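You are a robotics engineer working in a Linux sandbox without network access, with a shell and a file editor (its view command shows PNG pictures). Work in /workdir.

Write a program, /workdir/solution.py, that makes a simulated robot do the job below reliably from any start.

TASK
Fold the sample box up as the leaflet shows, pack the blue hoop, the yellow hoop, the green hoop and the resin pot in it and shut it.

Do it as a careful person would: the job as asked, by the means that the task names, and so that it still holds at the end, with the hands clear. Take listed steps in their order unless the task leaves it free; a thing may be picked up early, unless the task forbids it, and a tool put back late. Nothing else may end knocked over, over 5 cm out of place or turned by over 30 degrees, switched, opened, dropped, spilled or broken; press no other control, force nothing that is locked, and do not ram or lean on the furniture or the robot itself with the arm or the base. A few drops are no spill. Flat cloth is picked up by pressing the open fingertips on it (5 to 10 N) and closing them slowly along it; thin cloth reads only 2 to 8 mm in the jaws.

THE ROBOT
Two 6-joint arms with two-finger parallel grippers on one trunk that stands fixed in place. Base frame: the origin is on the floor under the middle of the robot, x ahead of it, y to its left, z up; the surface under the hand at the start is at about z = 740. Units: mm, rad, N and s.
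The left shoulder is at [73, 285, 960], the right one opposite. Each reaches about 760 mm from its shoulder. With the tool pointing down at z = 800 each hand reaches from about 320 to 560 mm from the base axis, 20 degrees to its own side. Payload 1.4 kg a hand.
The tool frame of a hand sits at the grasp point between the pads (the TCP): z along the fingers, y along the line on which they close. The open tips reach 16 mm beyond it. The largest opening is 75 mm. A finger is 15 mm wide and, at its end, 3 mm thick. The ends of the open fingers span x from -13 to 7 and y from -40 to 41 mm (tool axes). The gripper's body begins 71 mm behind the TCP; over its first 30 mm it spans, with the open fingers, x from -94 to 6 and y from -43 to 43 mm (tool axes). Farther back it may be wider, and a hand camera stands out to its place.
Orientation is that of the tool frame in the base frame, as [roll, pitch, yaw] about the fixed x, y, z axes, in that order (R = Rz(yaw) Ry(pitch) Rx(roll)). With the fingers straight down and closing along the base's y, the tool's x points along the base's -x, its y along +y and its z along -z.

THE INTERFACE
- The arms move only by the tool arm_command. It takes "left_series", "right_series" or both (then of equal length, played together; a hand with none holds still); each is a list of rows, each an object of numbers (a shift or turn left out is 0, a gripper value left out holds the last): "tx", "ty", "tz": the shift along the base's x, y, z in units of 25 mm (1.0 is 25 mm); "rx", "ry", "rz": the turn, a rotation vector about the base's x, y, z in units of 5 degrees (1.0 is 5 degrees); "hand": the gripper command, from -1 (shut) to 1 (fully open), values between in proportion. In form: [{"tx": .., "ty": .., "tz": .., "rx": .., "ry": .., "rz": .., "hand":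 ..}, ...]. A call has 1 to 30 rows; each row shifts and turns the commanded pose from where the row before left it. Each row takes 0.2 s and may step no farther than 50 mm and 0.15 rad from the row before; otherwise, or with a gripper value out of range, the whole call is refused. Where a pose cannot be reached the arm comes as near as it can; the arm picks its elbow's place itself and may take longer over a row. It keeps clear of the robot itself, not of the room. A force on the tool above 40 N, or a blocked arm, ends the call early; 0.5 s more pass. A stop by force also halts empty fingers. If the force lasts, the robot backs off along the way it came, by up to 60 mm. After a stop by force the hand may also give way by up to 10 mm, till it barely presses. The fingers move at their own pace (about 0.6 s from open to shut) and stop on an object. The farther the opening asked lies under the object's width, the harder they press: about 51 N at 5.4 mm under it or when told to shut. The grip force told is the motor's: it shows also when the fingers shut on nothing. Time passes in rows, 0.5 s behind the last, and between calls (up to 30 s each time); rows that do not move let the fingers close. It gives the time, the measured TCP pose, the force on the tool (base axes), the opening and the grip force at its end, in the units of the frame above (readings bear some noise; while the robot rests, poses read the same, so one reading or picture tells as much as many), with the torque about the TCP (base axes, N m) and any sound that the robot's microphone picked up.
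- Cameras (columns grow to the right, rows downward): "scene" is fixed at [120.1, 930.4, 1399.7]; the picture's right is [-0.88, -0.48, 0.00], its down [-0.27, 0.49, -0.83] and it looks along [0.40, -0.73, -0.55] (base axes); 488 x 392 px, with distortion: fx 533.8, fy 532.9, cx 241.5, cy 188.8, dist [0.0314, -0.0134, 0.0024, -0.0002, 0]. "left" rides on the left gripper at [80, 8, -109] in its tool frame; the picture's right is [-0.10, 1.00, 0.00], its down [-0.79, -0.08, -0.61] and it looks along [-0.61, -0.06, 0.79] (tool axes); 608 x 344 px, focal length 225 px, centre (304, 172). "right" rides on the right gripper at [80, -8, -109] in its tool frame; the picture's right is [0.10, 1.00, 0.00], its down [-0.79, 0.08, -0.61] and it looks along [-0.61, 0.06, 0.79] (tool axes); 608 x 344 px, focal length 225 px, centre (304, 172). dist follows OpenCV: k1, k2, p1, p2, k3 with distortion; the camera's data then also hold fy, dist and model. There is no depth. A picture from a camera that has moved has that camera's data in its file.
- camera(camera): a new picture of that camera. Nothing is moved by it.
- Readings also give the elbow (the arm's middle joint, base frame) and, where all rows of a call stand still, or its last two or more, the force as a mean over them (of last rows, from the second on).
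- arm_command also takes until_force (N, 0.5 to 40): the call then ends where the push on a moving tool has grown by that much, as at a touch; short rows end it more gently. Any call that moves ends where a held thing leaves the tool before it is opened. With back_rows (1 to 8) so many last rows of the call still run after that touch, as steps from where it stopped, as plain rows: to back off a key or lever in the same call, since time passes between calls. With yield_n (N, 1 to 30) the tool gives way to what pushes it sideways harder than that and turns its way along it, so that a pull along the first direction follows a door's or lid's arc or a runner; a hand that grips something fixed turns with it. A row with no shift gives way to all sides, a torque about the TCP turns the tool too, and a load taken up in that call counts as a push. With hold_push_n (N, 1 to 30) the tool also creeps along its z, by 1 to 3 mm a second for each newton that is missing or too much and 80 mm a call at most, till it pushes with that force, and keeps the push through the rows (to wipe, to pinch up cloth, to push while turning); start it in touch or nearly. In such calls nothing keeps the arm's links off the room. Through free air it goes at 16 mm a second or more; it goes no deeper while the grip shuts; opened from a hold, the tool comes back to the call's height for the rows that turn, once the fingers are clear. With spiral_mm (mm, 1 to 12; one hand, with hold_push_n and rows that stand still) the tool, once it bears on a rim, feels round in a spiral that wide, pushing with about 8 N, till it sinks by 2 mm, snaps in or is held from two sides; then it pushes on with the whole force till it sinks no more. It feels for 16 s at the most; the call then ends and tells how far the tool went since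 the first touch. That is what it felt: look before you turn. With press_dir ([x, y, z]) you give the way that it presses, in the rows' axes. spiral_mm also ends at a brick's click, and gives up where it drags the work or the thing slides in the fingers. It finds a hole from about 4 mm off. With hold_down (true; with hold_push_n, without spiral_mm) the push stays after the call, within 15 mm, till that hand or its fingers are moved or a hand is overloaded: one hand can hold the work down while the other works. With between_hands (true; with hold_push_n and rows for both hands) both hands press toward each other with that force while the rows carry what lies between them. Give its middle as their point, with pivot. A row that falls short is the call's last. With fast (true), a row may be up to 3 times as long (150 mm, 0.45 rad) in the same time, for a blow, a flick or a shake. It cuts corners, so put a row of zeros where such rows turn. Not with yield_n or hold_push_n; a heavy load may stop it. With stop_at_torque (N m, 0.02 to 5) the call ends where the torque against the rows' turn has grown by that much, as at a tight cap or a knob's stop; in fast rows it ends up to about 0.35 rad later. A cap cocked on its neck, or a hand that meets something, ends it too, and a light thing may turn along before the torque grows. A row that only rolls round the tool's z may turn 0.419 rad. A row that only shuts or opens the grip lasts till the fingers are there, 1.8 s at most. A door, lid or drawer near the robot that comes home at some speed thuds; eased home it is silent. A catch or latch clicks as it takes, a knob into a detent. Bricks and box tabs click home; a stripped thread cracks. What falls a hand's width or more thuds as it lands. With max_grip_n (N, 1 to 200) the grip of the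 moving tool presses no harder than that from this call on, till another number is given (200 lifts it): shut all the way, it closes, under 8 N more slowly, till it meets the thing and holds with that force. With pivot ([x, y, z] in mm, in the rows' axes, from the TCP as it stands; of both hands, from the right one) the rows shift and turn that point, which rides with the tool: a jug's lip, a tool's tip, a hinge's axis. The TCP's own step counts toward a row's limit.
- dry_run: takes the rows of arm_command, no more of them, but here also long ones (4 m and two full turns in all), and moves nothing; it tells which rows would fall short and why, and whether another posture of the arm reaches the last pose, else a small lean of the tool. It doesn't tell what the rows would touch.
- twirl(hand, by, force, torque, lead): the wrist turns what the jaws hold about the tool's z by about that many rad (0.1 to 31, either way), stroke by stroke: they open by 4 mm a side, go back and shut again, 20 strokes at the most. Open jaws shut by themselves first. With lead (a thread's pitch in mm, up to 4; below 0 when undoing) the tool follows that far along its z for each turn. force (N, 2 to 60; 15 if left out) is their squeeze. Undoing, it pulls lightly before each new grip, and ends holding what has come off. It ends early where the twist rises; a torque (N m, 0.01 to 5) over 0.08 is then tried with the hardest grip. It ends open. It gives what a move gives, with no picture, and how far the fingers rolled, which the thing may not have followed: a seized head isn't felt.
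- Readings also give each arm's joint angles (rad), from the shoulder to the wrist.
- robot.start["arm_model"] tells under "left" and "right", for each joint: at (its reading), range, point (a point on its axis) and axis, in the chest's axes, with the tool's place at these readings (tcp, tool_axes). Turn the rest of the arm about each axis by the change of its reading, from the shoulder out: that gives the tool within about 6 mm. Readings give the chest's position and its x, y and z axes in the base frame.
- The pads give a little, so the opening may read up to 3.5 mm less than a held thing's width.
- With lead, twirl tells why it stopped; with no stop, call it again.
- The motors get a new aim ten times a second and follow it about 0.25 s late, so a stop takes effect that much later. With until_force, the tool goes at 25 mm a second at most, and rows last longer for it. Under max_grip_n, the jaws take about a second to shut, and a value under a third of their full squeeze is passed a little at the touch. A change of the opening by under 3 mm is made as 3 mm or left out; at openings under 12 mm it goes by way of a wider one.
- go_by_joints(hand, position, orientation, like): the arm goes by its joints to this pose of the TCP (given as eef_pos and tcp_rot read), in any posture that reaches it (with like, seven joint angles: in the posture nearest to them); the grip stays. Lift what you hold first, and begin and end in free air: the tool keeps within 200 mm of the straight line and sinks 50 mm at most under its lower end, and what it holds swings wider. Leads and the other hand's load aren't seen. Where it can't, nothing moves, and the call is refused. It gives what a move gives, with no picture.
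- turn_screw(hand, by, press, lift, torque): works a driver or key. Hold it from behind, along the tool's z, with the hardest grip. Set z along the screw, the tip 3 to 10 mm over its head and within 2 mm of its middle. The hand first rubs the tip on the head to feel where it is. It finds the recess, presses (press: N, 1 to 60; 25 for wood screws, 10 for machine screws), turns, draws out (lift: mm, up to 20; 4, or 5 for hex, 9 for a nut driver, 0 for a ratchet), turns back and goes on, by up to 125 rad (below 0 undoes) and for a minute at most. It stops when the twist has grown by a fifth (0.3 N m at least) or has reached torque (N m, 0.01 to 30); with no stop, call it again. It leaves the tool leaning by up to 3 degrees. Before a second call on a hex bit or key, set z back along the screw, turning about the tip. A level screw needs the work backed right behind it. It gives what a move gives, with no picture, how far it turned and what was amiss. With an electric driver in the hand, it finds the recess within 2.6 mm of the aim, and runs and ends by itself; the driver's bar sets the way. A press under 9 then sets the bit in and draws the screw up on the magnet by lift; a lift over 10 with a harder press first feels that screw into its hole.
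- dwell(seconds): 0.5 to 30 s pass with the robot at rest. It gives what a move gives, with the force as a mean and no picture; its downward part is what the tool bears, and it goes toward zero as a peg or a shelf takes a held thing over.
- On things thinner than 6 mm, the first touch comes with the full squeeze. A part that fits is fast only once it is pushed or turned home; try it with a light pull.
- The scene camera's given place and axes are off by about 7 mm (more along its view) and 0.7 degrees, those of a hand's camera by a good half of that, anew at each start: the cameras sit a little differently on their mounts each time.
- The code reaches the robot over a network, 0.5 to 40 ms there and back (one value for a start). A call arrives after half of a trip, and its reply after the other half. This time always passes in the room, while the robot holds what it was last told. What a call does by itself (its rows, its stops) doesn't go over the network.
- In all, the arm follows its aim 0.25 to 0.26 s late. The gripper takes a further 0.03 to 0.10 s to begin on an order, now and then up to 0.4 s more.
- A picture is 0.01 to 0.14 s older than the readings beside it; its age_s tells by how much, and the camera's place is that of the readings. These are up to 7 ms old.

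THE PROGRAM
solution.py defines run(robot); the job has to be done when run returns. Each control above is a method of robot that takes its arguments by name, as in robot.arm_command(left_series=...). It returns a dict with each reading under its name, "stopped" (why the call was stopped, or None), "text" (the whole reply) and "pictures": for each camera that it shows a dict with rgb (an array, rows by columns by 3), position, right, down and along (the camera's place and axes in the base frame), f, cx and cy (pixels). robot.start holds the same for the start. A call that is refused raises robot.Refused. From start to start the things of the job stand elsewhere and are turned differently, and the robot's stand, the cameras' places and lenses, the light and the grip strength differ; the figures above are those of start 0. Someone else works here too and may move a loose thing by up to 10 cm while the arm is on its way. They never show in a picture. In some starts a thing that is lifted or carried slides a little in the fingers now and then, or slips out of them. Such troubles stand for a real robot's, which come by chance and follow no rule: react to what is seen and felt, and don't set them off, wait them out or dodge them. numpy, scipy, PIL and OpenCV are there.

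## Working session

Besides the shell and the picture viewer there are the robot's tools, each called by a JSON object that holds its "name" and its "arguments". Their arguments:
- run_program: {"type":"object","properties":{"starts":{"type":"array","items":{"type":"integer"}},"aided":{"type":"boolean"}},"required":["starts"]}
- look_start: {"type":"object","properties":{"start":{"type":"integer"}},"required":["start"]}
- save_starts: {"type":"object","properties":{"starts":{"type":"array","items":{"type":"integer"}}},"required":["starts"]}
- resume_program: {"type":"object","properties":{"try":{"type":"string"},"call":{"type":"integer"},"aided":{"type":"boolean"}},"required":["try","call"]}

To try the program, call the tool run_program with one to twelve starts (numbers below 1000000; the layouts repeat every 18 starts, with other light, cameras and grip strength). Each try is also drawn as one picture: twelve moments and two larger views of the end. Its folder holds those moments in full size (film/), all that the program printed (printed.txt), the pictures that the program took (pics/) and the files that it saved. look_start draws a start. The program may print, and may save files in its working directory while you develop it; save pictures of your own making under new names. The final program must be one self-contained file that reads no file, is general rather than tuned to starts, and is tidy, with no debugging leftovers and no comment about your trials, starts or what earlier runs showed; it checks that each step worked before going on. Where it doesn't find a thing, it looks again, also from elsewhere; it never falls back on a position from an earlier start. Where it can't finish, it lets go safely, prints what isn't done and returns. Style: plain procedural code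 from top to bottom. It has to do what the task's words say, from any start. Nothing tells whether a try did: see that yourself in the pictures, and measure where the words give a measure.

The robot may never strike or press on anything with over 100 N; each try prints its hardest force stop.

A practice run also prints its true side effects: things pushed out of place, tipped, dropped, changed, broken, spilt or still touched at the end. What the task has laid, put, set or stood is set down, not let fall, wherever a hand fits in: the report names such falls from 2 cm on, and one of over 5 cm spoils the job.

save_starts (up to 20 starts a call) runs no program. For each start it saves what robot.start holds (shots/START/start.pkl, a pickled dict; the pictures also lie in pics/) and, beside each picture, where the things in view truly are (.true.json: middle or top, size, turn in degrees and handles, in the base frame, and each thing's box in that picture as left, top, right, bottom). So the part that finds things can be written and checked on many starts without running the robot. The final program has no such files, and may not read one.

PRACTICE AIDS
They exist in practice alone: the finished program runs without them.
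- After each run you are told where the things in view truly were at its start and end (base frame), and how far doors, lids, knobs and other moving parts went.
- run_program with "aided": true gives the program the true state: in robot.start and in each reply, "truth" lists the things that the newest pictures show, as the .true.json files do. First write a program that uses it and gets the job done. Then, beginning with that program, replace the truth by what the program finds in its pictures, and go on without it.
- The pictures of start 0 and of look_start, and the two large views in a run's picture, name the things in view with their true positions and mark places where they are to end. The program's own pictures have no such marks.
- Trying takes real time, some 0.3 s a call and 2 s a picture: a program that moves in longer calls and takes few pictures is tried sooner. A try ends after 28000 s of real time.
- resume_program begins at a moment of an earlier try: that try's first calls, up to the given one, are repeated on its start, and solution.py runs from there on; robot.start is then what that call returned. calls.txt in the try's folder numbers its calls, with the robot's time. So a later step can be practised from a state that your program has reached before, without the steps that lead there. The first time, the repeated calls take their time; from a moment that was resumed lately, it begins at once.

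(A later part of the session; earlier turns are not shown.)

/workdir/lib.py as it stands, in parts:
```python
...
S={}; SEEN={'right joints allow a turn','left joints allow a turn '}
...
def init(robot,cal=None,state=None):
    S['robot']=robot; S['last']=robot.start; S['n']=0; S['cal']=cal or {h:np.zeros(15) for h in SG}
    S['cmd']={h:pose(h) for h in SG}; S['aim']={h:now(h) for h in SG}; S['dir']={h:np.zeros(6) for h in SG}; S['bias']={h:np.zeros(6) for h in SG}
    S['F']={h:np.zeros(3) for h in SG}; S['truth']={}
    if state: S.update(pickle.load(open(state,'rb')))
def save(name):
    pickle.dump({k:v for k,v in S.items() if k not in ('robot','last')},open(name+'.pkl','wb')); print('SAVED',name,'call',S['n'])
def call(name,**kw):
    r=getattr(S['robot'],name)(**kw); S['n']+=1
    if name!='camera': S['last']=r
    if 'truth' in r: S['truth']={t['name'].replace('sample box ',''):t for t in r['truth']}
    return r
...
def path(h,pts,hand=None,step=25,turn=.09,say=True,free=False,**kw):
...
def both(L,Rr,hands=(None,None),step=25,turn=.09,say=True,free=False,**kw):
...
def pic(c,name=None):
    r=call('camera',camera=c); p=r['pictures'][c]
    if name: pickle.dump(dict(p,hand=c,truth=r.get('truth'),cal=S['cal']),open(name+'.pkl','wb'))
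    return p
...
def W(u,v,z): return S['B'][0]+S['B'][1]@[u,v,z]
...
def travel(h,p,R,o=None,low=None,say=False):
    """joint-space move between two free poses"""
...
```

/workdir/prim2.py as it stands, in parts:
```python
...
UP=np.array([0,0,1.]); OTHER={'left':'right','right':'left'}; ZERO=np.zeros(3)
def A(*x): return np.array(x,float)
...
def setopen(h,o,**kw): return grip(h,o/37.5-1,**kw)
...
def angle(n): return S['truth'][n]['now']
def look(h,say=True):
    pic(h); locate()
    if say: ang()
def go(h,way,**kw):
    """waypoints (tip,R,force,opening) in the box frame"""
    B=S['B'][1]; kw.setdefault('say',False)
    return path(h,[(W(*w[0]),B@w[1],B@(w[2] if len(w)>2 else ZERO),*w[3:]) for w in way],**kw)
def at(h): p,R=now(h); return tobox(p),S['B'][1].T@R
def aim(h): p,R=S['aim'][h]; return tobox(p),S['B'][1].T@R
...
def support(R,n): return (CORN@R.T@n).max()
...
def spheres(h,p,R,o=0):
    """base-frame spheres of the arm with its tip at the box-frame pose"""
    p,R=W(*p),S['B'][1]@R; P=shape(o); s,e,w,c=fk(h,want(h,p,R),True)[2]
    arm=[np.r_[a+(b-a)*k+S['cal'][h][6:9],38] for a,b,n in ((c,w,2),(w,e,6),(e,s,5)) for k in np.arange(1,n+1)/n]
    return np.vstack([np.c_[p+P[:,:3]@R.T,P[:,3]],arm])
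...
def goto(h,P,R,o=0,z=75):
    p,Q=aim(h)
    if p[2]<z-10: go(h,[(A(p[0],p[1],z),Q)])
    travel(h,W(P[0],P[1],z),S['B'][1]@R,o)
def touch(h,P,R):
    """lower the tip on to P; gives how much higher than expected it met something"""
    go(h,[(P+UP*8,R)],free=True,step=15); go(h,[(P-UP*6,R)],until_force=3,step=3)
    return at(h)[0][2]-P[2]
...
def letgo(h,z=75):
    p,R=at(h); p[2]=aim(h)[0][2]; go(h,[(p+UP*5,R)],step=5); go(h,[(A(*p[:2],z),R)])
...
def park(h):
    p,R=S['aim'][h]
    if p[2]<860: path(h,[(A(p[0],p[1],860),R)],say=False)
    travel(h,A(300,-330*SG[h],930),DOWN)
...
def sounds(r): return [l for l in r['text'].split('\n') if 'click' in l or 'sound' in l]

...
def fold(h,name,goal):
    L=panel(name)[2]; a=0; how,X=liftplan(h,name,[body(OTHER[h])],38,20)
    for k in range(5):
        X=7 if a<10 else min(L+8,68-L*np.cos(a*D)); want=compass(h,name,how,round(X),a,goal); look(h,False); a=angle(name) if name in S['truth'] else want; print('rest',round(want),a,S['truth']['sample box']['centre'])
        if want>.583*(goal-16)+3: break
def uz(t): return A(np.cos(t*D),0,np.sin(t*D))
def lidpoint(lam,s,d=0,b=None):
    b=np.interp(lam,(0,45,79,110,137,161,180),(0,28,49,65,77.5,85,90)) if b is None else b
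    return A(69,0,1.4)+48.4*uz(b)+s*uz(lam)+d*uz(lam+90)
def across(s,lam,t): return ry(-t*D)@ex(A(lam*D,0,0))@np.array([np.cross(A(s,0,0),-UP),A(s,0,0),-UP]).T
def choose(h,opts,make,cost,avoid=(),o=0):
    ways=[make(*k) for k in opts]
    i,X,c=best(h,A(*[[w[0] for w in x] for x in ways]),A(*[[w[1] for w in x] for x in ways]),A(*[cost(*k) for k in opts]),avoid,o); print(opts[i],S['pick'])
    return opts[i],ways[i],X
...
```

View /workdir/start0/pics/000_scene.png

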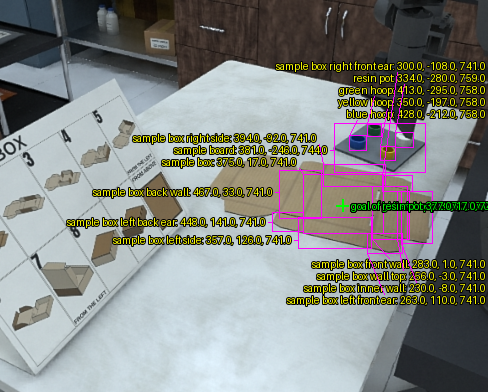

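```bash
cd /workdir && cat >> prim2.py <<'EOF'
def duo(ways,**kw):
    B=S['B'][1]; f=lambda way:[(W(*w[0]),B@w[1],B@(w[2] if len(w)>2 else ZERO),*w[3:]) for w in way]
    return both(f(ways['left']),f(ways['right']),say=False,**kw)
def lidstate(*a): pic('scene'); print(*a,*[f"{''.join(w[0] for w in n.split())}={angle(n)}" for n in ('back wall','lid','lid flap','left lid wing','right lid wing') if n in S['truth']],S['truth']['sample box']['centre'],S['truth']['sample box']['yaw'],S['truth']['sample box'].get('tilt'))
def along(s,t): return ry(-t*D)@np.array([np.cross(A(0,s,0),-UP),A(0,s,0),-UP]).T
def shut(h,g):
    horn=lambda s,lam,v:[(A(u,v,z),across(s,lam,35)) for u,z in ((-64,54.2),(-85,85),(-50,82),(-53,57))]
    k,hw,Y=choose(g,[(s,lam,v) for s in (1,-1) for lam in range(-30,31,10) for v in (-25,0,25)],horn,lambda s,lam,v:abs(lam)*.3+abs(v)*.2,o=0)
    raise_=lambda s,side,t0,t1:[(lidpoint(a,76,22,.7*a)+A(0,side*81.7,0),along(s,np.interp(a,(0,75),(t0,t1)))) for a in range(0,76,15)]
    k,way,X=choose(h,[(s,side,t0,t1) for s in (1,-1) for side in (1,-1) for t0 in (-30,-15,0) for t1 in (15,30,45)],raise_,lambda s,side,t0,t1:(75-t1+t0)*.3,[Y],30)
    def over(s,lam,v):
        out=[]
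        for a in (20,35,50,65,80,95,110,125,138,152,157,162,167,172,176,180):
            R=across(s,lam,np.interp(a,(20,110,180),(-32,-24,-18))); z=R[:,2]; m=uz(a+90); b=min(90,.68*a)
            P=lidpoint(a,128,-1.4,b)+20*z+A(support(R,A(-1,0,0))+6,0,0) if a<75 else lidpoint(a,100,-1.4,b)-m*support(R,m)
            out.append((P+A(0,v,0),R))
        return out
    k,sw,X=choose(h,[(s,lam,v) for s in (1,-1) for lam in range(-30,31,10) for v in (-30,0,30)],over,lambda s,lam,v:abs(lam)*.3+abs(v)*.1,[Y])
    P,R=way[0]; goto(h,P-R[:,2]*50,R,30,90); look(h,False)
    goto(g,*hw[0],0,90); print(touch(g,*hw[0])); go(g,[(at(g)[0],hw[0][1],-UP*22)])
    go(h,[(P-R[:,2]*45,R),(P,R)],free=True); print(setopen(h,0,max_grip_n=10)[h+'_opening'])
    go(h,way[1:],step=15); lidstate('top'); go(h,way[4:1:-1],step=15); P,R=aim(h); go(h,[(P,R,ZERO,30),(P,R),(P-R[:,2]*50,R)],max_grip_n=200); lidstate('rest')
    P,R=sw[0]; go(h,[(aim(h)[0]*[1,1,0]+UP*165,aim(h)[1])]); travel(h,W(*P+A(25,0,90)),S['B'][1]@R,0); go(h,[(P+A(25,0,0),R)],free=True); save('under')
    go(h,sw[:9],step=12); lidstate(138); save('over'); tuck(h,g,hw,sw)
def tuck(h,g,hw,sw):
    R=hw[0][1]; go(g,[(at(g)[0]+UP*4,R),hw[1]],step=10); go(h,sw[9:10],step=8); lidstate(152)
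    go(g,hw[2:3],step=6); lidstate('pushed'); pic(g)
    duo({h:sw[10:13],g:[(hw[2][0]+(hw[3][0]-hw[2][0])*k/3,R) for k in (1,2,3)]},step=6); lidstate(167); pic(g)
    go(g,[(hw[3][0]+A(-25,0,8),R),(hw[3][0]+A(-45,0,40),R)]); lidstate('out')
    go(h,sw[13:],step=4); lidstate(180)
    for f in (8,18): r=go(h,[(*sw[-1],-UP*f)]); lidstate(f,sounds(r))
    letgo(h,120); call('dwell',seconds=2); pic(g); lidstate('end')
EOF
```

```text
(no output)
```

{"name": "resume_program", "arguments": {"try": "054_start0", "call": 494, "aided": true}}

```text
start 0: the program ran to its end; ended at 882 s after 41 calls; force stops 0; side effects: none; picture: runs/056_start0/film.png
truly, at the start (base frame, mm): sample box middle [375.0, 17.0, 741.0], turned -80.0 degrees; blue hoop middle [428.0, -212.0, 758.0], turned 169.0 degrees; sample box inside top [377.0, 17.0, 743.0], turned -80.0 degrees; yellow hoop middle [350.0, -197.0, 758.0], turned 169.0 degrees; green hoop middle [413.0, -295.0, 758.0], turned 169.0 degrees; resin pot middle [334.0, -280.0, 759.0], turned 169.0 degrees; sample box front wall middle [283.0, 1.0, 741.0], turned to -0.0 degrees (shut 90.0, open 0.0); sample box wall top middle [256.0, -3.0, 741.0], turned to -0.0 degrees (shut 90.0, open 0.0); sample box inner wall middle [230.0, -8.0, 741.0], turned to -0.0 degrees (shut 90.0, open 0.0); sample box left front ear middle [263.0, 110.0, 741.0], turned to -0.0 degrees (shut 90.0, open 0.0); sample box right front ear middle [300.0, -108.0, 741.0], turned to -0.0 degrees (shut 90.0, open 0.0); sample board middle [381.0, -246.0, 744.0], turned 169.0 degrees; sample box left side middle [357.0, 126.0, 741.0], turned to 0.0 degrees (shut 90.0, open 0.0); sample box right side middle [394.0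, -92.0, 741.0], turned to 0.0 degrees (shut 90.0, open 0.0); sample box back wall middle [467.0, 33.0, 741.0], turned to -0.0 degrees (shut 90.0, open 0.0); sample box left back ear middle [448.0, 141.0, 741.0], turned to 0.0 degrees (shut 90.0, open 0.0)
truly, at the end (base frame, mm): sample box middle [388.0, -81.0, 742.0], turned 0.0 degrees; blue hoop middle [432.0, -221.0, 758.0], turned 175.0 degrees; sample box inside top [388.0, -80.0, 743.0], turned 0.0 degrees; yellow hoop middle [352.0, -214.0, 758.0], turned 175.0 degrees; green hoop middle [424.0, -305.0, 758.0], turned 175.0 degrees; resin pot middle [345.0, -298.0, 759.0], turned 175.0 degrees; sample box wall top middle [388.0, -148.0, 790.0], turned to 89.2 degrees (shut 90.0, open 0.0); sample box inner wall middle [388.0, -144.0, 766.0], turned to 90.0 degrees (shut 90.0, open 0.0); sample box front wall middle [388.0, -151.0, 766.0], turned to 89.4 degrees (shut 90.0, open 0.0); sample box left front ear middle [331.0, -148.0, 766.0], turned to 89.6 degrees (shut 90.0, open 0.0); sample box right back ear middle [448.0, -14.0, 767.0], turned to 87.3 degrees (shut 90.0, open 0.0); sample box left back ear middle [328.0, -14.0, 767.0], turned to 86.0 degrees (shut 90.0, open 0.0); sample box left side middle [301.0, -82.0, 766.0], turned to 89.2 degrees (shut 90.0, open 0.0); sample box right side middle [475.0, -81.0, 766.0], turned to 89.2 degrees (shut 90.0, open 0.0); sample box back wall middle [388.0, 12.0, 742.0], turned to -1.5 degrees (shut 90.0, open 0.0); sample board middle [388.0, -260.0, 744.0], turned 175.0 degrees
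truly, parts that move: sample box front wall turns from 90 (shut) to 0 (open) degrees: -0 at the start, -0 to 90.5 on the way, 89.4 at the end; sample box wall top turns from 90 (shut) to 0 (open) degrees: -0 at the start, -0 to 89.6 on the way, 89.2 at the end; sample box inner wall turns from 90 (shut) to 0 (open) degrees: -0 at the start, -0 to 90 on the way, 90 at the end; sample box left front ear turns from 90 (shut) to 0 (open) degrees: -0 at the start, -0 to 90.5 on the way, 89.6 at the end; sample box right front ear turns from 90 (shut) to 0 (open) degrees: -0 at the start, -0 to -0 on the way, -0 at the end; sample box left side turns from 90 (shut) to 0 (open) degrees: 0 at the start, 0 to 89.2 on the way, 89.2 at the end; sample box right side turns from 90 (shut) to 0 (open) degrees: 0 at the start, 0 to 89.2 on the way, 89.2 at the end; sample box back wall turns from 90 (shut) to 0 (open) degrees: -0 at the start, -1.5 to -0 on the way, -1.5 at the end
(1, 0, 0) r cost 0 m 0.65 gap 77 z [35.  0.] cam 90
(-1, 1, -30, 15) l cost 9 m 0.25 gap 57 z [-30.   0.] cam 0
(1, 0, 0) l cost 2 m 0.37 gap 14 z [-32.   0.] cam 90
-3.031535342072587
2.8
top l=20.1 lf=92.7 llw=88.6 [392.0, -95.0, 754.0] 1.0 11
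rest l=2.3 lf=92.7 llw=88.9 [388.0, -64.0, 759.0] -1.0 14
SAVED under call 510
138 bw=-1.5 [387.0, -78.0, 742.0] 0.0 0
SAVED over call 513
152 bw=-1.5 [388.0, -81.0, 742.0] 0.0 0
pushed bw=-1.5 l=2.9 [388.0, -81.0, 742.0] 0.0 0
167 bw=-1.5 l=2.9 [388.0, -81.0, 742.0] 0.0 0
out bw=-1.5 [388.0, -81.0, 742.0] 0.0 0
180 bw=-1.5 [388.0, -81.0, 742.0] 0.0 0
8 [] bw=-1.5 l=2.9 [388.0, -81.0, 742.0] 0.0 0
18 [] bw=-1.5 l=2.9 [388.0, -81.0, 742.0] 0.0 0
end bw=-1.5 [388.0, -81.0, 742.0] 0.0 0
```

View /workdir/runs/056_start0/film.png

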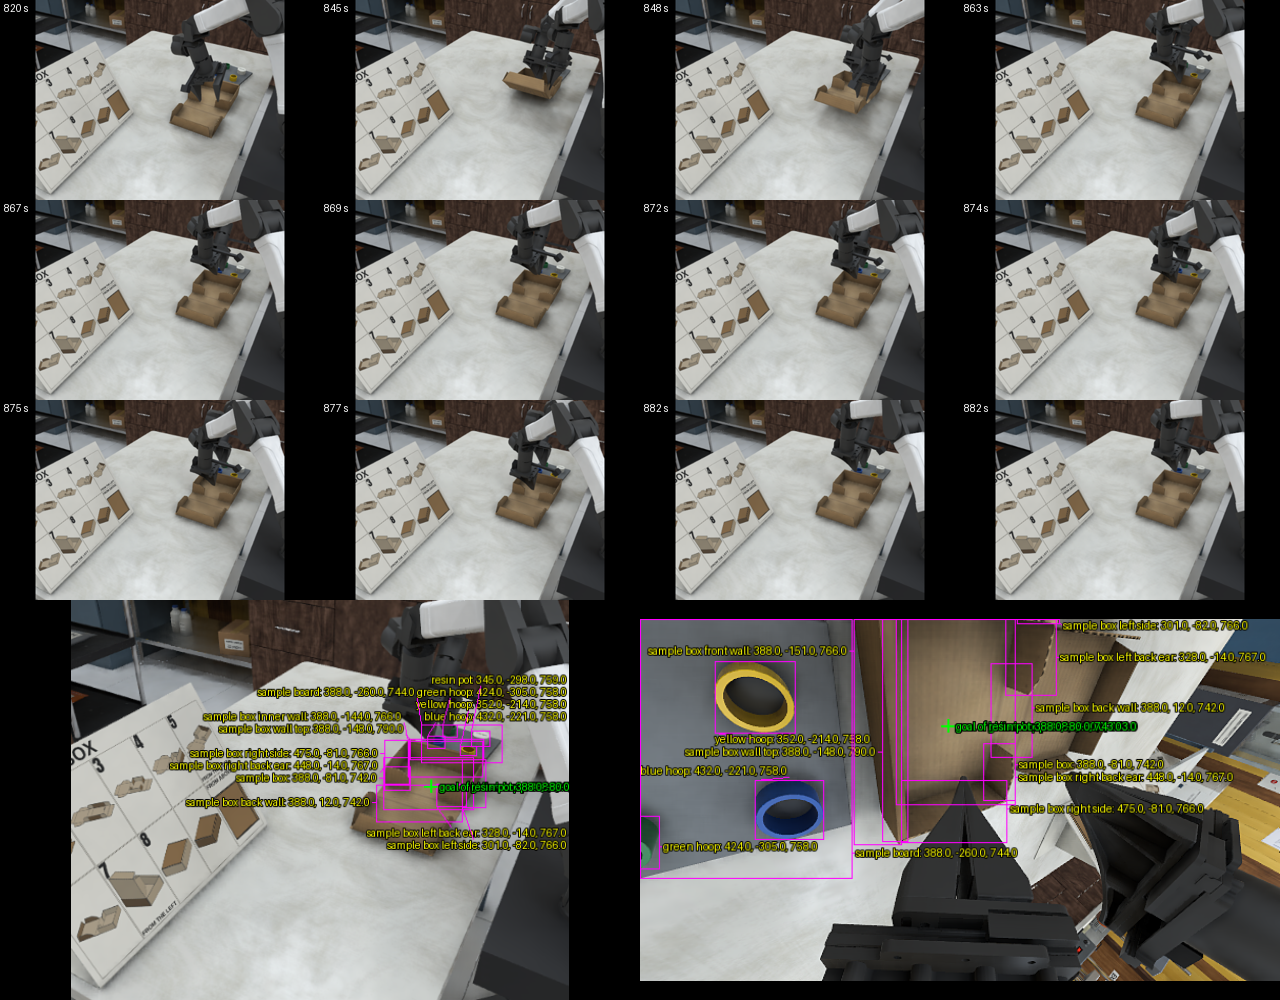

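```bash
cd /workdir && cat >> prim2.py <<'EOF'
def shut(h,g):
    horn=lambda s,lam,v:[(A(u,v,z),across(s,lam,t)) for u,z,t in ((-66,33,0),(-85,85,35),(-50,82,35),(-53,57,35))]
    k,hw,Y=choose(g,[(s,lam,v) for s in (1,-1) for lam in range(-30,31,10) for v in (-25,0,25)],horn,lambda s,lam,v:abs(lam)*.3+abs(v)*.2,o=10)
    raise_=lambda s,side,t0,t1:[(lidpoint(a,76,22,.7*a)+A(0,side*81.7,0),along(s,np.interp(a,(0,75),(t0,t1)))) for a in range(0,76,15)]
    k,way,X=choose(h,[(s,side,t0,t1) for s in (1,-1) for side in (1,-1) for t0 in (-30,-15,0) for t1 in (0,15,30,45)],raise_,lambda s,side,t0,t1:(75-t1+t0)*.3,[Y],30)
    def over(s,lam,v):
        out=[]
        for a in (20,35,50,65,80,95,110,125,138,152,157,162,167,172,176,180):
            R=across(s,lam,np.interp(a,(20,110,180),(-32,-24,-18))); z=R[:,2]; m=uz(a+90)
            P=lidpoint(a,128,-1.4)+20*z+A(support(R,A(-1,0,0))+6,0,0) if a<75 else lidpoint(a,96,-1.4)-m*support(R,m)
            out.append((P+A(0,v,0),R))
        return out
    k,sw,X=choose(h,[(s,lam,v) for s in (1,-1) for lam in range(-30,31,10) for v in (-30,0,30)],over,lambda s,lam,v:abs(lam)*.3+abs(v)*.1,[spheres(g,*hw[3])])
    P,R=way[0]; goto(h,P-R[:,2]*50,R,30,90); look(h,False)
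    goto(g,*hw[0],36,90); go(g,hw[:1],free=True); print(setopen(g,0,max_grip_n=12)[g+'_opening'])
    go(h,[(P-R[:,2]*45,R),(P,R)],free=True); print(setopen(h,0,max_grip_n=10)[h+'_opening'])
    go(h,way[1:],step=15); lidstate('top'); go(h,way[4:1:-1],step=15); P,R=aim(h); go(h,[(P,R,ZERO,30),(P,R),(P-R[:,2]*50,R)],max_grip_n=200); lidstate('rest')
    P,R=sw[0]; go(h,[(aim(h)[0]*[1,1,0]+UP*165,aim(h)[1])]); travel(h,W(*P+A(25,0,90)),S['B'][1]@R,0); go(h,[(P+A(25,0,0),R)],free=True); save('under')
    go(h,sw[:7],step=12); lidstate(110); save('over'); tuck(h,g,hw,sw)
def tuck(h,g,hw,sw):
    P,R=hw[0]; setopen(g,30,max_grip_n=200); go(g,[(P+UP*30,R),(*hw[1],ZERO,0)],step=15); lidstate('free'); R=hw[1][1]
    go(h,sw[7:10],step=8); lidstate(152)
    go(g,hw[2:3],step=6); lidstate('pushed'); pic(g)
    duo({h:sw[10:13],g:[(hw[2][0]+(hw[3][0]-hw[2][0])*k/3,R) for k in (1,2,3)]},step=6); lidstate(167); pic(g)
    go(g,[(hw[3][0]+A(-25,0,8),R),(hw[3][0]+A(-45,0,40),R)]); lidstate('out')
    go(h,sw[13:],step=4); lidstate(180)
    for f in (8,18): r=go(h,[(*sw[-1],-UP*f)]); lidstate(f,sounds(r))
    letgo(h,120); call('dwell',seconds=2); pic(g); lidstate('end')
EOF
```

```text
(no output)
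```

{"name": "resume_program", "arguments": {"try": "054_start0", "call": 494, "aided": true}}

```text
start 0: the program ran to its end; ended at 881 s after 41 calls; force stops 0; side effects: sample box lid is still touched; picture: runs/057_start0/film.png
truly, at the start (base frame, mm): sample box middle [375.0, 17.0, 741.0], turned -80.0 degrees; blue hoop middle [428.0, -212.0, 758.0], turned 169.0 degrees; sample box inside top [377.0, 17.0, 743.0], turned -80.0 degrees; yellow hoop middle [350.0, -197.0, 758.0], turned 169.0 degrees; green hoop middle [413.0, -295.0, 758.0], turned 169.0 degrees; resin pot middle [334.0, -280.0, 759.0], turned 169.0 degrees; sample box front wall middle [283.0, 1.0, 741.0], turned to -0.0 degrees (shut 90.0, open 0.0); sample box wall top middle [256.0, -3.0, 741.0], turned to -0.0 degrees (shut 90.0, open 0.0); sample box inner wall middle [230.0, -8.0, 741.0], turned to -0.0 degrees (shut 90.0, open 0.0); sample box left front ear middle [263.0, 110.0, 741.0], turned to -0.0 degrees (shut 90.0, open 0.0); sample box right front ear middle [300.0, -108.0, 741.0], turned to -0.0 degrees (shut 90.0, open 0.0); sample board middle [381.0, -246.0, 744.0], turned 169.0 degrees; sample box left side middle [357.0, 126.0, 741.0], turned to 0.0 degrees (shut 90.0, open 0.0); sample box right side middle [394.0, -92.0, 741.0], turned to 0.0 degrees (shut 90.0, open 0.0); sample box back wall middle [467.0, 33.0, 741.0], turned to -0.0 degrees (shut 90.0, open 0.0); sample box left back ear middle [448.0, 141.0, 741.0], turned to 0.0 degrees (shut 90.0, open 0.0)
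truly, at the end (base frame, mm): sample box middle [384.0, -127.0, 770.0], turned -7.0 degrees; blue hoop middle [424.0, -242.0, 758.0], turned 173.0 degrees; sample box inside top [384.0, -126.0, 772.0], turned -7.0 degrees; yellow hoop middle [345.0, -231.0, 758.0], turned 172.0 degrees; resin pot middle [334.0, -314.0, 759.0], turned 172.0 degrees; sample box lid middle [392.0, -54.0, 910.0], turned to 2.5 degrees (shut 90.0, open 0.0); sample box back wall middle [391.0, -61.0, 822.0], turned to 58.8 degrees (shut 90.0, open 0.0); sample box right back ear middle [449.0, -84.0, 819.0], turned to 88.1 degrees (shut 90.0, open 0.0); sample box left back ear middle [330.0, -69.0, 819.0], turned to 87.1 degrees (shut 90.0, open 0.0); sample box wall top middle [374.0, -206.0, 787.0], turned to 85.6 degrees (shut 90.0, open 0.0); sample box left lid wing middle [309.0, -62.0, 914.0], turned to 89.9 degrees (shut 90.0, open 0.0); sample box right side middle [469.0, -147.0, 792.0], turned to 89.2 degrees (shut 90.0, open 0.0); sample box right lid wing middle [472.0, -81.0, 914.0], turned to 88.6 degrees (shut 90.0, open 0.0); sample box inner wall middle [376.0, -193.0, 767.0], turned to 93.5 degrees (shut 90.0, open 0.0); sample box left side middle [296.0, -127.0, 792.0], turned to 89.2 degrees (shut 90.0, open 0.0); sample box lid flap middle [390.0, -68.0, 974.0], turned to 92.8 degrees (shut 90.0, open 0.0)
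truly, parts that move: sample box front wall turns from 90 (shut) to 0 (open) degrees: -0 at the start, -0 to 90.5 on the way, 89.4 at the end; sample box wall top turns from 90 (shut) to 0 (open) degrees: -0 at the start, -0 to 89.2 on the way, 85.6 at the end; sample box inner wall turns from 90 (shut) to 0 (open) degrees: -0 at the start, -0 to 93.5 on the way, 93.5 at the end; sample box left front ear turns from 90 (shut) to 0 (open) degrees: -0 at the start, -0 to 90 on the way, 89.6 at the end; sample box right front ear turns from 90 (shut) to 0 (open) degrees: -0 at the start, -0 to -0 on the way, -0 at the end; sample box left side turns from 90 (shut) to 0 (open) degrees: 0 at the start, 0 to 89.2 on the way, 89.2 at the end; sample box right side turns from 90 (shut) to 0 (open) degrees: 0 at the start, 0 to 89.2 on the way, 89.2 at the end; sample box back wall turns from 90 (shut) to 0 (open) degrees: -0 at the start, -0 to 90.5 on the way, 58.8 at the end
(1, 0, 0) r cost 0 m 0.51 gap 77 z [0. 0.] cam 90
(-1, 1, -30, 15) l cost 9 m 0.25 gap 31 z [-30.   0.] cam 0
(1, 0, 0) l cost 0 m 0.38 gap 18 z [-32.   0.] cam 90
9.2
2.8
TEXT 502 left hand out of reach, approached as far as the arm can: row 10 (row 10: the arm would meet the other arm; short by 8.0 mm and 0.035 rad)
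top l=2.9 lf=92.7 llw=90.2 [386.0, -29.0, 744.0] 0.0 2
rest l=-0.5 lf=92.7 llw=89.9 [385.0, -26.0, 741.0] 0.0 0
SAVED under call 509
110 l=9.9 lf=92.7 llw=89.9 rlw=90.4 [386.0, -29.0, 741.0] -1.0 0
SAVED over call 511
free l=3.5 lf=92.7 llw=89.9 rlw=90.4 [380.0, -90.0, 747.0] -8.0 5
152 bw=82.3 l=6.1 lf=92.7 llw=89.9 rlw=90.4 [382.0, -112.0, 742.0] -9.0 0
pushed bw=82.5 l=6.1 lf=92.7 llw=89.9 rlw=90.4 [382.0, -112.0, 742.0] -9.0 0
167 bw=87.0 l=8.4 lf=92.8 llw=89.9 rlw=89.0 [384.0, -115.0, 741.0] -6.0 0
out bw=87.1 l=7.6 lf=92.8 llw=89.9 rlw=88.6 [384.0, -117.0, 742.0] -7.0 0
180 bw=90.5 l=5.7 lf=92.8 llw=89.9 rlw=88.6 [384.0, -121.0, 741.0] -7.0 0
8 [] bw=89.5 l=5.9 lf=92.8 llw=89.9 rlw=88.6 [384.0, -122.0, 741.0] -7.0 0
18 [] bw=86.4 l=5.5 lf=92.8 llw=89.9 rlw=88.6 [384.0, -123.0, 741.0] -7.0 0
end bw=58.8 l=2.5 lf=92.8 llw=89.9 rlw=88.6 [384.0, -127.0, 770.0] -7.0 24
```

```bash
cd /workdir && cat >> prim2.py <<'EOF'
def lidpoint(lam,s,d=0):
    return A(69,0,1.4)+48.4*uz(np.interp(lam,(0,65,104),(0,50,90)))+s*uz(lam)+d*uz(lam+90)
def shut(h,g):
    horn=lambda s,lam,v:[(A(u,v,z),across(s,lam,45)) for u,z in ((-56,49),(-88,85),(-50,82),(-53,56))]
    k,hw,Y=choose(g,[(s,lam,v) for s in (1,-1) for lam in range(-30,31,10) for v in (-25,0,25)],horn,lambda s,lam,v:abs(lam)*.3+abs(v)*.2,o=0)
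    raise_=lambda s,lam,t:[(lidpoint(a,128,18),across(s,lam,np.interp(a,(0,55),(-5,t)))) for a in range(0,56,11)]
    k,way,X=choose(h,[(s,lam,t) for s in (1,-1) for lam in range(-20,21,10) for t in (30,40,50)],raise_,lambda s,lam,t:abs(lam)*.3+(50-t)*.5,[Y],30)
    def over(s,lam,v):
        out=[]
        for a in (15,30,47,65,80,95,110,125,140,152,157,162,167,172,176,180):
            R=across(s,lam,np.interp(a,(20,110,180),(-32,-24,-18))); z=R[:,2]; m=uz(a+90)
            P=lidpoint(a,128,-1.4)+20*z+A(support(R,A(-1,0,0))+5,0,0) if a<75 else lidpoint(a,104,-1.4)-m*support(R,m)
            out.append((P+A(0,v,0),R))
        return out
    k,sw,X=choose(h,[(s,lam,v) for s in (1,-1) for lam in range(-30,31,10) for v in (-30,0,30)],over,lambda s,lam,v:abs(lam)*.3+abs(v)*.1,[Y])
    P,R=way[0]; goto(h,P-R[:,2]*50,R,30,90); look(h,False)
    goto(g,*hw[0],0,90); print(touch(g,*hw[0])); go(g,[(at(g)[0],hw[0][1],-UP*14)])
    go(h,[(P-R[:,2]*45,R),(P,R)],free=True); print(setopen(h,0,max_grip_n=10)[h+'_opening'])
    go(h,way[1:],step=15); lidstate('top'); go(h,way[4:1:-1],step=15); P,R=aim(h); go(h,[(P,R,ZERO,30),(P,R),(P-R[:,2]*50,R)],max_grip_n=200); lidstate('rest')
    P,R=sw[0]; travel(h,W(*P+A(25,0,110)),S['B'][1]@R,0); go(h,[(P+A(25,0,0),R)],free=True); save('under')
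    go(h,sw[:7],step=12); lidstate(110);go(h,sw[7:9],step=12); lidstate(140); save('over'); tuck(h,g,hw,sw)
def tuck(h,g,hw,sw):
    R=hw[0][1]; go(g,[(at(g)[0]+UP*5,R),(hw[0][0]+A(-20,0,22),R),hw[1]],step=10); lidstate('free')
    go(h,sw[9:10],step=8); lidstate(152)
    go(g,hw[2:3],step=6); lidstate('pushed'); pic(g)
    duo({h:sw[10:13],g:[(hw[2][0]+(hw[3][0]-hw[2][0])*k/3,R) for k in (1,2,3)]},step=6); lidstate(167); pic(g)
    go(g,[(hw[3][0]+A(-25,0,8),R),(hw[3][0]+A(-45,0,40),R)]); lidstate('out')
    go(h,sw[13:],step=4); lidstate(180)
    for f in (8,18): r=go(h,[(*sw[-1],-UP*f)]); lidstate(f,sounds(r))
    letgo(h,120); call('dwell',seconds=2); pic(g); lidstate('end')
EOF
```

```text
(no output)
```

{"name": "resume_program", "arguments": {"try": "054_start0", "call": 494, "aided": true}}

```text
start 0: the program ran to its end; ended at 878 s after 42 calls; force stops 0; side effects: sample box lid is still touched; picture: runs/058_start0/film.png
truly, at the start (base frame, mm): sample box middle [375.0, 17.0, 741.0], turned -80.0 degrees; blue hoop middle [428.0, -212.0, 758.0], turned 169.0 degrees; sample box inside top [377.0, 17.0, 743.0], turned -80.0 degrees; yellow hoop middle [350.0, -197.0, 758.0], turned 169.0 degrees; green hoop middle [413.0, -295.0, 758.0], turned 169.0 degrees; resin pot middle [334.0, -280.0, 759.0], turned 169.0 degrees; sample box front wall middle [283.0, 1.0, 741.0], turned to -0.0 degrees (shut 90.0, open 0.0); sample box wall top middle [256.0, -3.0, 741.0], turned to -0.0 degrees (shut 90.0, open 0.0); sample box inner wall middle [230.0, -8.0, 741.0], turned to -0.0 degrees (shut 90.0, open 0.0); sample box left front ear middle [263.0, 110.0, 741.0], turned to -0.0 degrees (shut 90.0, open 0.0); sample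 box right front ear middle [300.0, -108.0, 741.0], turned to -0.0 degrees (shut 90.0, open 0.0); sample board middle [381.0, -246.0, 744.0], turned 169.0 degrees; sample box left side middle [357.0, 126.0, 741.0], turned to 0.0 degrees (shut 90.0, open 0.0); sample box right side middle [394.0, -92.0, 741.0], turned to 0.0 degrees (shut 90.0, open 0.0); sample box back wall middle [467.0, 33.0, 741.0], turned to -0.0 degrees (shut 90.0, open 0.0); sample box left back ear middle [448.0, 141.0, 741.0], turned to 0.0 degrees (shut 90.0, open 0.0)
truly, at the end (base frame, mm): sample box middle [392.0, -60.0, 741.0], turned 0.0 degrees; blue hoop middle [428.0, -212.0, 758.0], turned 169.0 degrees; sample box inside top [392.0, -58.0, 743.0], turned 0.0 degrees; yellow hoop middle [350.0, -197.0, 758.0], turned 169.0 degrees; green hoop middle [413.0, -295.0, 758.0], turned 169.0 degrees; resin pot middle [334.0, -280.0, 759.0], turned 169.0 degrees; sample box lid flap middle [392.0, -90.0, 858.0], turned to 92.6 degrees (shut 90.0, open 0.0); sample box lid middle [392.0, -30.0, 831.0], turned to 59.8 degrees (shut 90.0, open 0.0); sample box wall top middle [392.0, -126.0, 790.0], turned to 89.1 degrees (shut 90.0, open 0.0); sample box front wall middle [392.0, -129.0, 766.0], turned to 89.4 degrees (shut 90.0, open 0.0); sample box inner wall middle [392.0, -122.0, 766.0], turned to 90.1 degrees (shut 90.0, open 0.0); sample box right lid wing middle [474.0, -43.0, 819.0], turned to 90.4 degrees (shut 90.0, open 0.0); sample box left lid wing middle [310.0, -44.0, 819.0], turned to 90.1 degrees (shut 90.0, open 0.0); sample box back wall middle [391.0, 14.0, 765.0], turned to 79.0 degrees (shut 90.0, open 0.0); sample box right back ear middle [451.0, 7.0, 766.0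], turned to 88.8 degrees (shut 90.0, open 0.0); sample box right side middle [479.0, -59.0, 766.0], turned to 89.5 degrees (shut 90.0, open 0.0)
truly, parts that move: sample box front wall turns from 90 (shut) to 0 (open) degrees: -0 at the start, -0 to 90.5 on the way, 89.4 at the end; sample box wall top turns from 90 (shut) to 0 (open) degrees: -0 at the start, -0 to 89.4 on the way, 89.1 at the end; sample box inner wall turns from 90 (shut) to 0 (open) degrees: -0 at the start, -0 to 90.1 on the way, 90.1 at the end; sample box left front ear turns from 90 (shut) to 0 (open) degrees: -0 at the start, -0 to -0 on the way, -0 at the end; sample box right front ear turns from 90 (shut) to 0 (open) degrees: -0 at the start, -0 to -0 on the way, -0 at the end; sample box left side turns from 90 (shut) to 0 (open) degrees: 0 at the start, 0 to 89.5 on the way, 89.5 at the end; sample box right side turns from 90 (shut) to 0 (open) degrees: 0 at the start, 0 to 89.5 on the way, 89.5 at the end; sample box back wall turns from 90 (shut) to 0 (open) degrees: -0 at the start, -0 to 90.5 on the way, 79 at the end
(1, 0, 0) r cost 0 m 0.69 gap 77 z [45.  0.] cam 90
(1, -20, 40) l cost 11 m 0.18 gap 77 z [ -5. -20.] cam 92
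(1, 0, 0) l cost 0 m 0.36 gap 20 z [-32.   0.] cam 90
-3.1793226064793316
2.6
top l=13.2 lf=78.5 llw=90.1 rlw=90.5 [385.0, -30.0, 742.0] 0.0 1
rest l=-0.3 lf=83.0 llw=90.1 rlw=90.5 [384.0, -30.0, 741.0] 1.0 0
SAVED under call 509
110 bw=90.5 l=15.2 lf=83.0 llw=90.1 rlw=90.5 [384.0, -30.0, 742.0] 1.0 0
140 bw=90.5 l=47.9 lf=83.0 llw=90.1 rlw=90.5 [384.0, -30.0, 742.0] 1.0 0
SAVED over call 513
free bw=90.5 l=47.6 lf=83.0 llw=90.1 rlw=90.5 [385.0, -32.0, 741.0] 1.0 0
152 bw=90.5 l=59.5 lf=83.0 llw=90.1 rlw=90.5 [385.0, -33.0, 741.0] 1.0 0
pushed bw=90.5 l=59.7 lf=117.4 llw=90.1 rlw=90.5 [385.0, -33.0, 741.0] 1.0 0
167 bw=90.5 l=75.4 lf=120.3 llw=90.1 rlw=90.5 [386.0, -32.0, 741.0] 0.0 0
out bw=90.5 l=75.6 lf=98.1 llw=90.1 rlw=90.5 [386.0, -32.0, 741.0] 0.0 0
180 bw=90.5 l=88.8 lf=92.8 llw=90.1 rlw=90.5 [386.0, -33.0, 741.0] 0.0 0
8 [] bw=90.5 l=92.5 lf=92.7 llw=90.1 rlw=90.5 [386.0, -33.0, 741.0] 0.0 0
18 [] bw=90.5 l=92.5 lf=92.7 llw=90.1 rlw=90.5 [386.0, -33.0, 741.0] 0.0 0
end bw=79.0 l=59.8 lf=92.6 llw=90.1 rlw=90.4 [392.0, -60.0, 741.0] 0.0 0
```

```bash
cd /workdir && cat runs/054_start0/solution.py && cat >> prim2.py <<'EOF'
def shut(h,g,phi=60):
    def horn(s,lam,v):
        R=across(s,lam,45); out=[(A(-56,v,49),R)]
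        for a,f,y,back in ((152,phi,27,12),(152,phi,27,0),(152,80,26,0),(152,106,26,0),(157,105,25,0),(162,105,24,0),(167,104,22,0)):
            m=uz(a+f+90); out.append((lidpoint(a,128+back)+y/np.sin(f*D)*uz(a+f)-m*(1.4+support(R,m))+A(0,v,0),R))
        return out
    k,hw,Y=choose(g,[(s,lam,v) for s in (1,-1) for lam in range(-30,31,10) for v in (-25,0,25)],horn,lambda s,lam,v:abs(lam)*.3+abs(v)*.2,o=0)
    raise_=lambda s,lam:[(lidpoint(a,128)+18*uz(a+phi),across(s,lam,a+phi-90)) for a in range(0,56,11)]
    k,way,X=choose(h,[(s,lam) for s in (1,-1) for lam in range(-20,21,10)],raise_,lambda s,lam:abs(lam)*.3,[Y],30)
    def over(s,lam,v):
        out=[]
        for a in (15,30,47,65,80,95,110,125,140,152,157,162,167,172,176,180):
            R=across(s,lam,np.interp(a,(20,110,180),(-32,-26,-20))); z=R[:,2]; m=uz(a+90)
            P=lidpoint(a,128,-1.4)+20*z+A(support(R,A(-1,0,0))+5,0,0) if a<75 else lidpoint(a,np.interp(a,(95,140),(104,75)),-1.4)-m*support(R,m)
            out.append((P+A(0,v,0),R))
        return out
    k,sw,X=choose(h,[(s,lam,v) for s in (1,-1) for lam in range(-30,31,10) for v in (-30,0,30)],over,lambda s,lam,v:abs(lam)*.3+abs(v)*.1,[Y])
    if phi<0: return hw,sw
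    P,R=way[0]; goto(h,P-R[:,2]*50,R,30,90); look(h,False)
    goto(g,*hw[0],0,90); print(touch(g,*hw[0])); go(g,[(at(g)[0],hw[0][1],-UP*14)])
    go(h,[(P-R[:,2]*45,R),(P,R)],free=True); print(setopen(h,0,max_grip_n=10)[h+'_opening'])
    go(h,way[1:],step=15); lidstate('top'); go(h,way[4:1:-1],step=15); P,R=aim(h); go(h,[(P,R,ZERO,30),(P,R),(P-R[:,2]*50,R)],max_grip_n=200); lidstate('rest')
    P,R=sw[0]; travel(h,W(*P+A(25,0,110)),S['B'][1]@R,0); go(h,[(P+A(25,0,0),R)],free=True); save('under')
    go(h,sw[:7],step=12); lidstate(110);go(h,sw[7:9],step=12); lidstate(140); S['ways']=hw,sw; save('over'); tuck(h,g,hw,sw)
def tuck(h,g,hw,sw):
    R=hw[0][1]; go(g,[(at(g)[0]+UP*5,R),(hw[0][0]+A(-35,0,25),R),(hw[1][0]+A(-15,0,0),R)],step=10); lidstate('free')
    go(h,sw[9:10],step=8); lidstate(152)
    go(g,hw[1:4],step=5); lidstate('80'); go(g,hw[4:5],step=5); lidstate('pushed'); pic(g)
    duo({h:sw[10:13],g:hw[5:]},step=6); lidstate(167); pic(g)
    go(g,[(hw[-1][0]+A(-25,0,8),R),(hw[-1][0]+A(-45,0,40),R)],step=8); lidstate('out')
    go(h,sw[13:],step=4); lidstate(180)
    for f in (10,): r=go(h,[(*sw[-1],-UP*f)]); lidstate(f,sounds(r))
    letgo(h,120); lidstate('off'); call('dwell',seconds=10); pic(g); lidstate('end')
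EOF
cat > solution.py <<'EOF'
import sys; sys.path.insert(0,'/workdir')
from prim2 import *
def run(robot):
    init(robot,state='/workdir/runs/053_start0/at90.pkl')
    park('right')
    fold('left','left lid wing',163); fold('left','right lid wing',163); save('wings'); fold('left','lid flap',112); save('flap')
    shut('left','right',angle('lid flap'))
EOF
```

```text
import sys; sys.path.insert(0,'/workdir')
from prim2 import *
def run(robot):
    init(robot,state='/workdir/runs/053_start0/at90.pkl')
    fold('left','lid flap',172); save('flap')
    fold('left','right lid wing',172); save('wing1')
    fold('left','left lid wing',172); park('left'); save('wing2'); pic('scene')
```

{"name": "resume_program", "arguments": {"try": "053_start0", "call": 346, "aided": true}}

```text
start 0: the program ran to its end; ended at 849 s after 167 calls; force stops 0; side effects: none; picture: runs/059_start0/film.png
truly, at the start (base frame, mm): sample box middle [375.0, 17.0, 741.0], turned -80.0 degrees; blue hoop middle [428.0, -212.0, 758.0], turned 169.0 degrees; sample box inside top [377.0, 17.0, 743.0], turned -80.0 degrees; yellow hoop middle [350.0, -197.0, 758.0], turned 169.0 degrees; green hoop middle [413.0, -295.0, 758.0], turned 169.0 degrees; resin pot middle [334.0, -280.0, 759.0], turned 169.0 degrees; sample box front wall middle [283.0, 1.0, 741.0], turned to -0.0 degrees (shut 90.0, open 0.0); sample box wall top middle [256.0, -3.0, 741.0], turned to -0.0 degrees (shut 90.0, open 0.0); sample box inner wall middle [230.0, -8.0, 741.0], turned to -0.0 degrees (shut 90.0, open 0.0); sample box left front ear middle [263.0, 110.0, 741.0], turned to -0.0 degrees (shut 90.0, open 0.0); sample box right front ear middle [300.0, -108.0, 741.0],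 turned to -0.0 degrees (shut 90.0, open 0.0); sample board middle [381.0, -246.0, 744.0], turned 169.0 degrees; sample box left side middle [357.0, 126.0, 741.0], turned to 0.0 degrees (shut 90.0, open 0.0); sample box right side middle [394.0, -92.0, 741.0], turned to 0.0 degrees (shut 90.0, open 0.0); sample box back wall middle [467.0, 33.0, 741.0], turned to -0.0 degrees (shut 90.0, open 0.0); sample box left back ear middle [448.0, 141.0, 741.0], turned to 0.0 degrees (shut 90.0, open 0.0)
truly, at the end (base frame, mm): sample box middle [395.0, -30.0, 741.0], turned 1.0 degrees; blue hoop middle [428.0, -212.0, 758.0], turned 169.0 degrees; sample box inside top [395.0, -28.0, 743.0], turned 1.0 degrees; yellow hoop middle [350.0, -197.0, 758.0], turned 169.0 degrees; green hoop middle [413.0, -295.0, 758.0], turned 169.0 degrees; resin pot middle [334.0, -280.0, 759.0], turned 169.0 degrees; sample box wall top middle [396.0, -96.0, 790.0], turned to 89.2 degrees (shut 90.0, open 0.0); sample box front wall middle [396.0, -99.0, 766.0], turned to 89.4 degrees (shut 90.0, open 0.0); sample box inner wall middle [396.0, -92.0, 766.0], turned to 90.0 degrees (shut 90.0, open 0.0); sample box right side middle [482.0, -28.0, 766.0], turned to 89.2 degrees (shut 90.0, open 0.0); sample box right back ear middle [453.0, 38.0, 766.0], turned to 87.3 degrees (shut 90.0, open 0.0); sample box left back ear middle [334.0, 37.0, 766.0], turned to 86.0 degrees (shut 90.0, open 0.0); sample board middle [381.0, -246.0, 744.0], turned 169.0 degrees; sample box left side middle [308.0, -31.0, 766.0], turned to 89.2 degrees (shut 90.0, open 0.0); sample box back wall middle [393.0, 63.0, 745.0], turned to 7.9 degrees (shut 90.0, open 0.0); sample box lid middle [391.0, 151.0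, 755.0], turned to -1.3 degrees (shut 90.0, open 0.0)
truly, parts that move: sample box front wall turns from 90 (shut) to 0 (open) degrees: -0 at the start, -0 to 90.5 on the way, 89.4 at the end; sample box wall top turns from 90 (shut) to 0 (open) degrees: -0 at the start, -0 to 89.2 on the way, 89.2 at the end; sample box inner wall turns from 90 (shut) to 0 (open) degrees: -0 at the start, -0 to 90 on the way, 90 at the end; sample box left front ear turns from 90 (shut) to 0 (open) degrees: -0 at the start, -0 to 89.6 on the way, 89.6 at the end; sample box right front ear turns from 90 (shut) to 0 (open) degrees: -0 at the start, -0 to 89.6 on the way, 89.6 at the end; sample box left side turns from 90 (shut) to 0 (open) degrees: 0 at the start, 0 to 89.2 on the way, 89.2 at the end; sample box right side turns from 90 (shut) to 0 (open) degrees: 0 at the start, 0 to 89.2 on the way, 89.2 at the end; sample box back wall turns from 90 (shut) to 0 (open) degrees: -0 at the start, -0 to 7.9 on the way, 7.9 at the end
lift l cost 0 m 0.27 gap 51 z [-15.  -2.] cam -1
left lid wing X 7 -1.2 [8 o47/46 g10 F24 8] [27 o46/45 g9 F18 29] [46 o45/41 g5 F14 47] 
rest 21 19.4 [385.0, -16.0, 741.0]
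left lid wing X 30 -1.9 [38 o65/62 g10 F21 37] [84 o50/47 g3 F15 83] [117 o32/33 g9 F14 65] [156 o14/26 g17 F22 73] 
rest 86 41.2 [408.0, -22.0, 742.0]
left lid wing X 38 -7.3 [66 o60/56 g0 F24 64] [104 o41/42 g0 F18 97] [126 o32/31 g0 F14 122] [162 o15/14 g0 F15 155] 
rest 89 81.1 [409.0, -22.0, 742.0]
lift l cost 0 m 0.28 gap 51 z [-15.   2.] cam 1
right lid wing X 7 -5.0 [8 o47/42 g9 F23 8] [27 o46/40 g10 F23 26] [46 o45/36 g9 F16 42] 
rest 21 13.7 [408.0, -23.0, 742.0]
right lid wing X 29 -6.7 [26 o67/59 g11 F23 26] [55 o61/53 g6 F20 54] [86 o50/41 g4 F12 66] 
rest 44 32.8 [397.0, -26.0, 742.0]
right lid wing X 34 -3.3 [54 o62/57 g2 F25 58] [100 o42/42 g0 F22 94] [123 o31/29 g0 F24 121] [162 o13/11 g0 F14 156] 
rest 89 81.7 [396.0, -27.0, 742.0]
SAVED wings call 439
lift l cost 0 m 0.61 gap 51 z [ -2. -15.] cam 91
lid flap X 7 3.3 [8 o46/49 g12 F26 8] [28 o45/46 g12 F26 30] [47 o43/42 g6 F22 49] 
rest 22 22.5 [396.0, -27.0, 742.0]
lid flap X 32 -2.6 [36 o66/61 g14 F27 36] [78 o53/48 g1 F20 80] [112 o37/35 g0 F20 108] 
rest 59 54.0 [395.0, -30.0, 742.0]
SAVED flap call 469
(1, 0, 0) r cost 0 m 0.64 gap 77 z [45.  0.] cam 90
(1, -10) l cost 3 m 0.26 gap 61 z [-35. -10.] cam 96
(1, 0, 0) l cost 0 m 0.41 gap 52 z [-32.   0.] cam 90
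-3.265676142059192
2.2
top l=13.1 lf=53.5 llw=80.9 rlw=81.7 [395.0, -30.0, 742.0] 1.0 0
rest l=0.1 lf=54.1 llw=80.9 [395.0, -29.0, 741.0] 1.0 0
SAVED under call 485
110 bw=7.9 l=-1.3 [395.0, -30.0, 741.0] 1.0 0
140 bw=7.9 l=-1.3 [395.0, -30.0, 741.0] 1.0 0
SAVED over call 489
free bw=7.9 l=-1.3 [395.0, -30.0, 741.0] 1.0 0
152 bw=7.9 l=-1.3 [395.0, -30.0, 741.0] 1.0 0
80 bw=7.9 l=-1.3 [395.0, -30.0, 741.0] 1.0 0
pushed bw=7.9 l=-1.3 [395.0, -30.0, 741.0] 1.0 0
167 bw=7.9 l=-1.3 [395.0, -30.0, 741.0] 1.0 0
out bw=7.9 l=-1.3 [395.0, -30.0, 741.0] 1.0 0
180 bw=7.9 l=-1.3 [395.0, -30.0, 741.0] 1.0 0
10 [] bw=7.9 l=-1.3 [395.0, -30.0, 741.0] 1.0 0
off bw=7.9 rlw=81.7 [395.0, -30.0, 741.0] 1.0 0
end bw=7.9 l=-1.3 [395.0, -30.0, 741.0] 1.0 0
```

```bash
cd /workdir && python - <<'EOF'
s=open('prim2.py').read()
i=s.rindex("def shut(h,g,phi=60)")
t=s[i:]
t=t.replace("""raise_=lambda s,lam:[(lidpoint(a,128)+18*uz(a+phi),across(s,lam,a+phi-90)) for a in range(0,56,11)]
    k,way,X=choose(h,[(s,lam) for s in (1,-1) for lam in range(-20,21,10)],raise_,lambda s,lam:abs(lam)*.3,[Y],30)""",
"""raise_=lambda s,lam,top:[(lidpoint(a,128)+18*uz(a+phi),across(s,lam,a+phi-90)) for a in np.linspace(0,top,6)]
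    k,way,X=choose(h,[(s,lam,top) for s in (1,-1) for lam in range(-20,21,10) for top in (70,80,90)],raise_,lambda s,lam,top:abs(lam)*.3+(90-top),[Y],30)""")
t=t.replace("(15,30,47,65","(12,30,47,65").replace("go(h,way[4:1:-1],step=15)","go(h,way[4:1:-1],step=15); print(aim(h)[0])")
open('prim2.py','w').write(s[:i]+t)
EOF
cat > solution.py <<'EOF'
import sys; sys.path.insert(0,'/workdir')
from prim2 import *
def run(robot):
    init(robot,state='/workdir/runs/059_start0/flap.pkl')
    shut('left','right',54)
EOF
```

```text
(no output)
```

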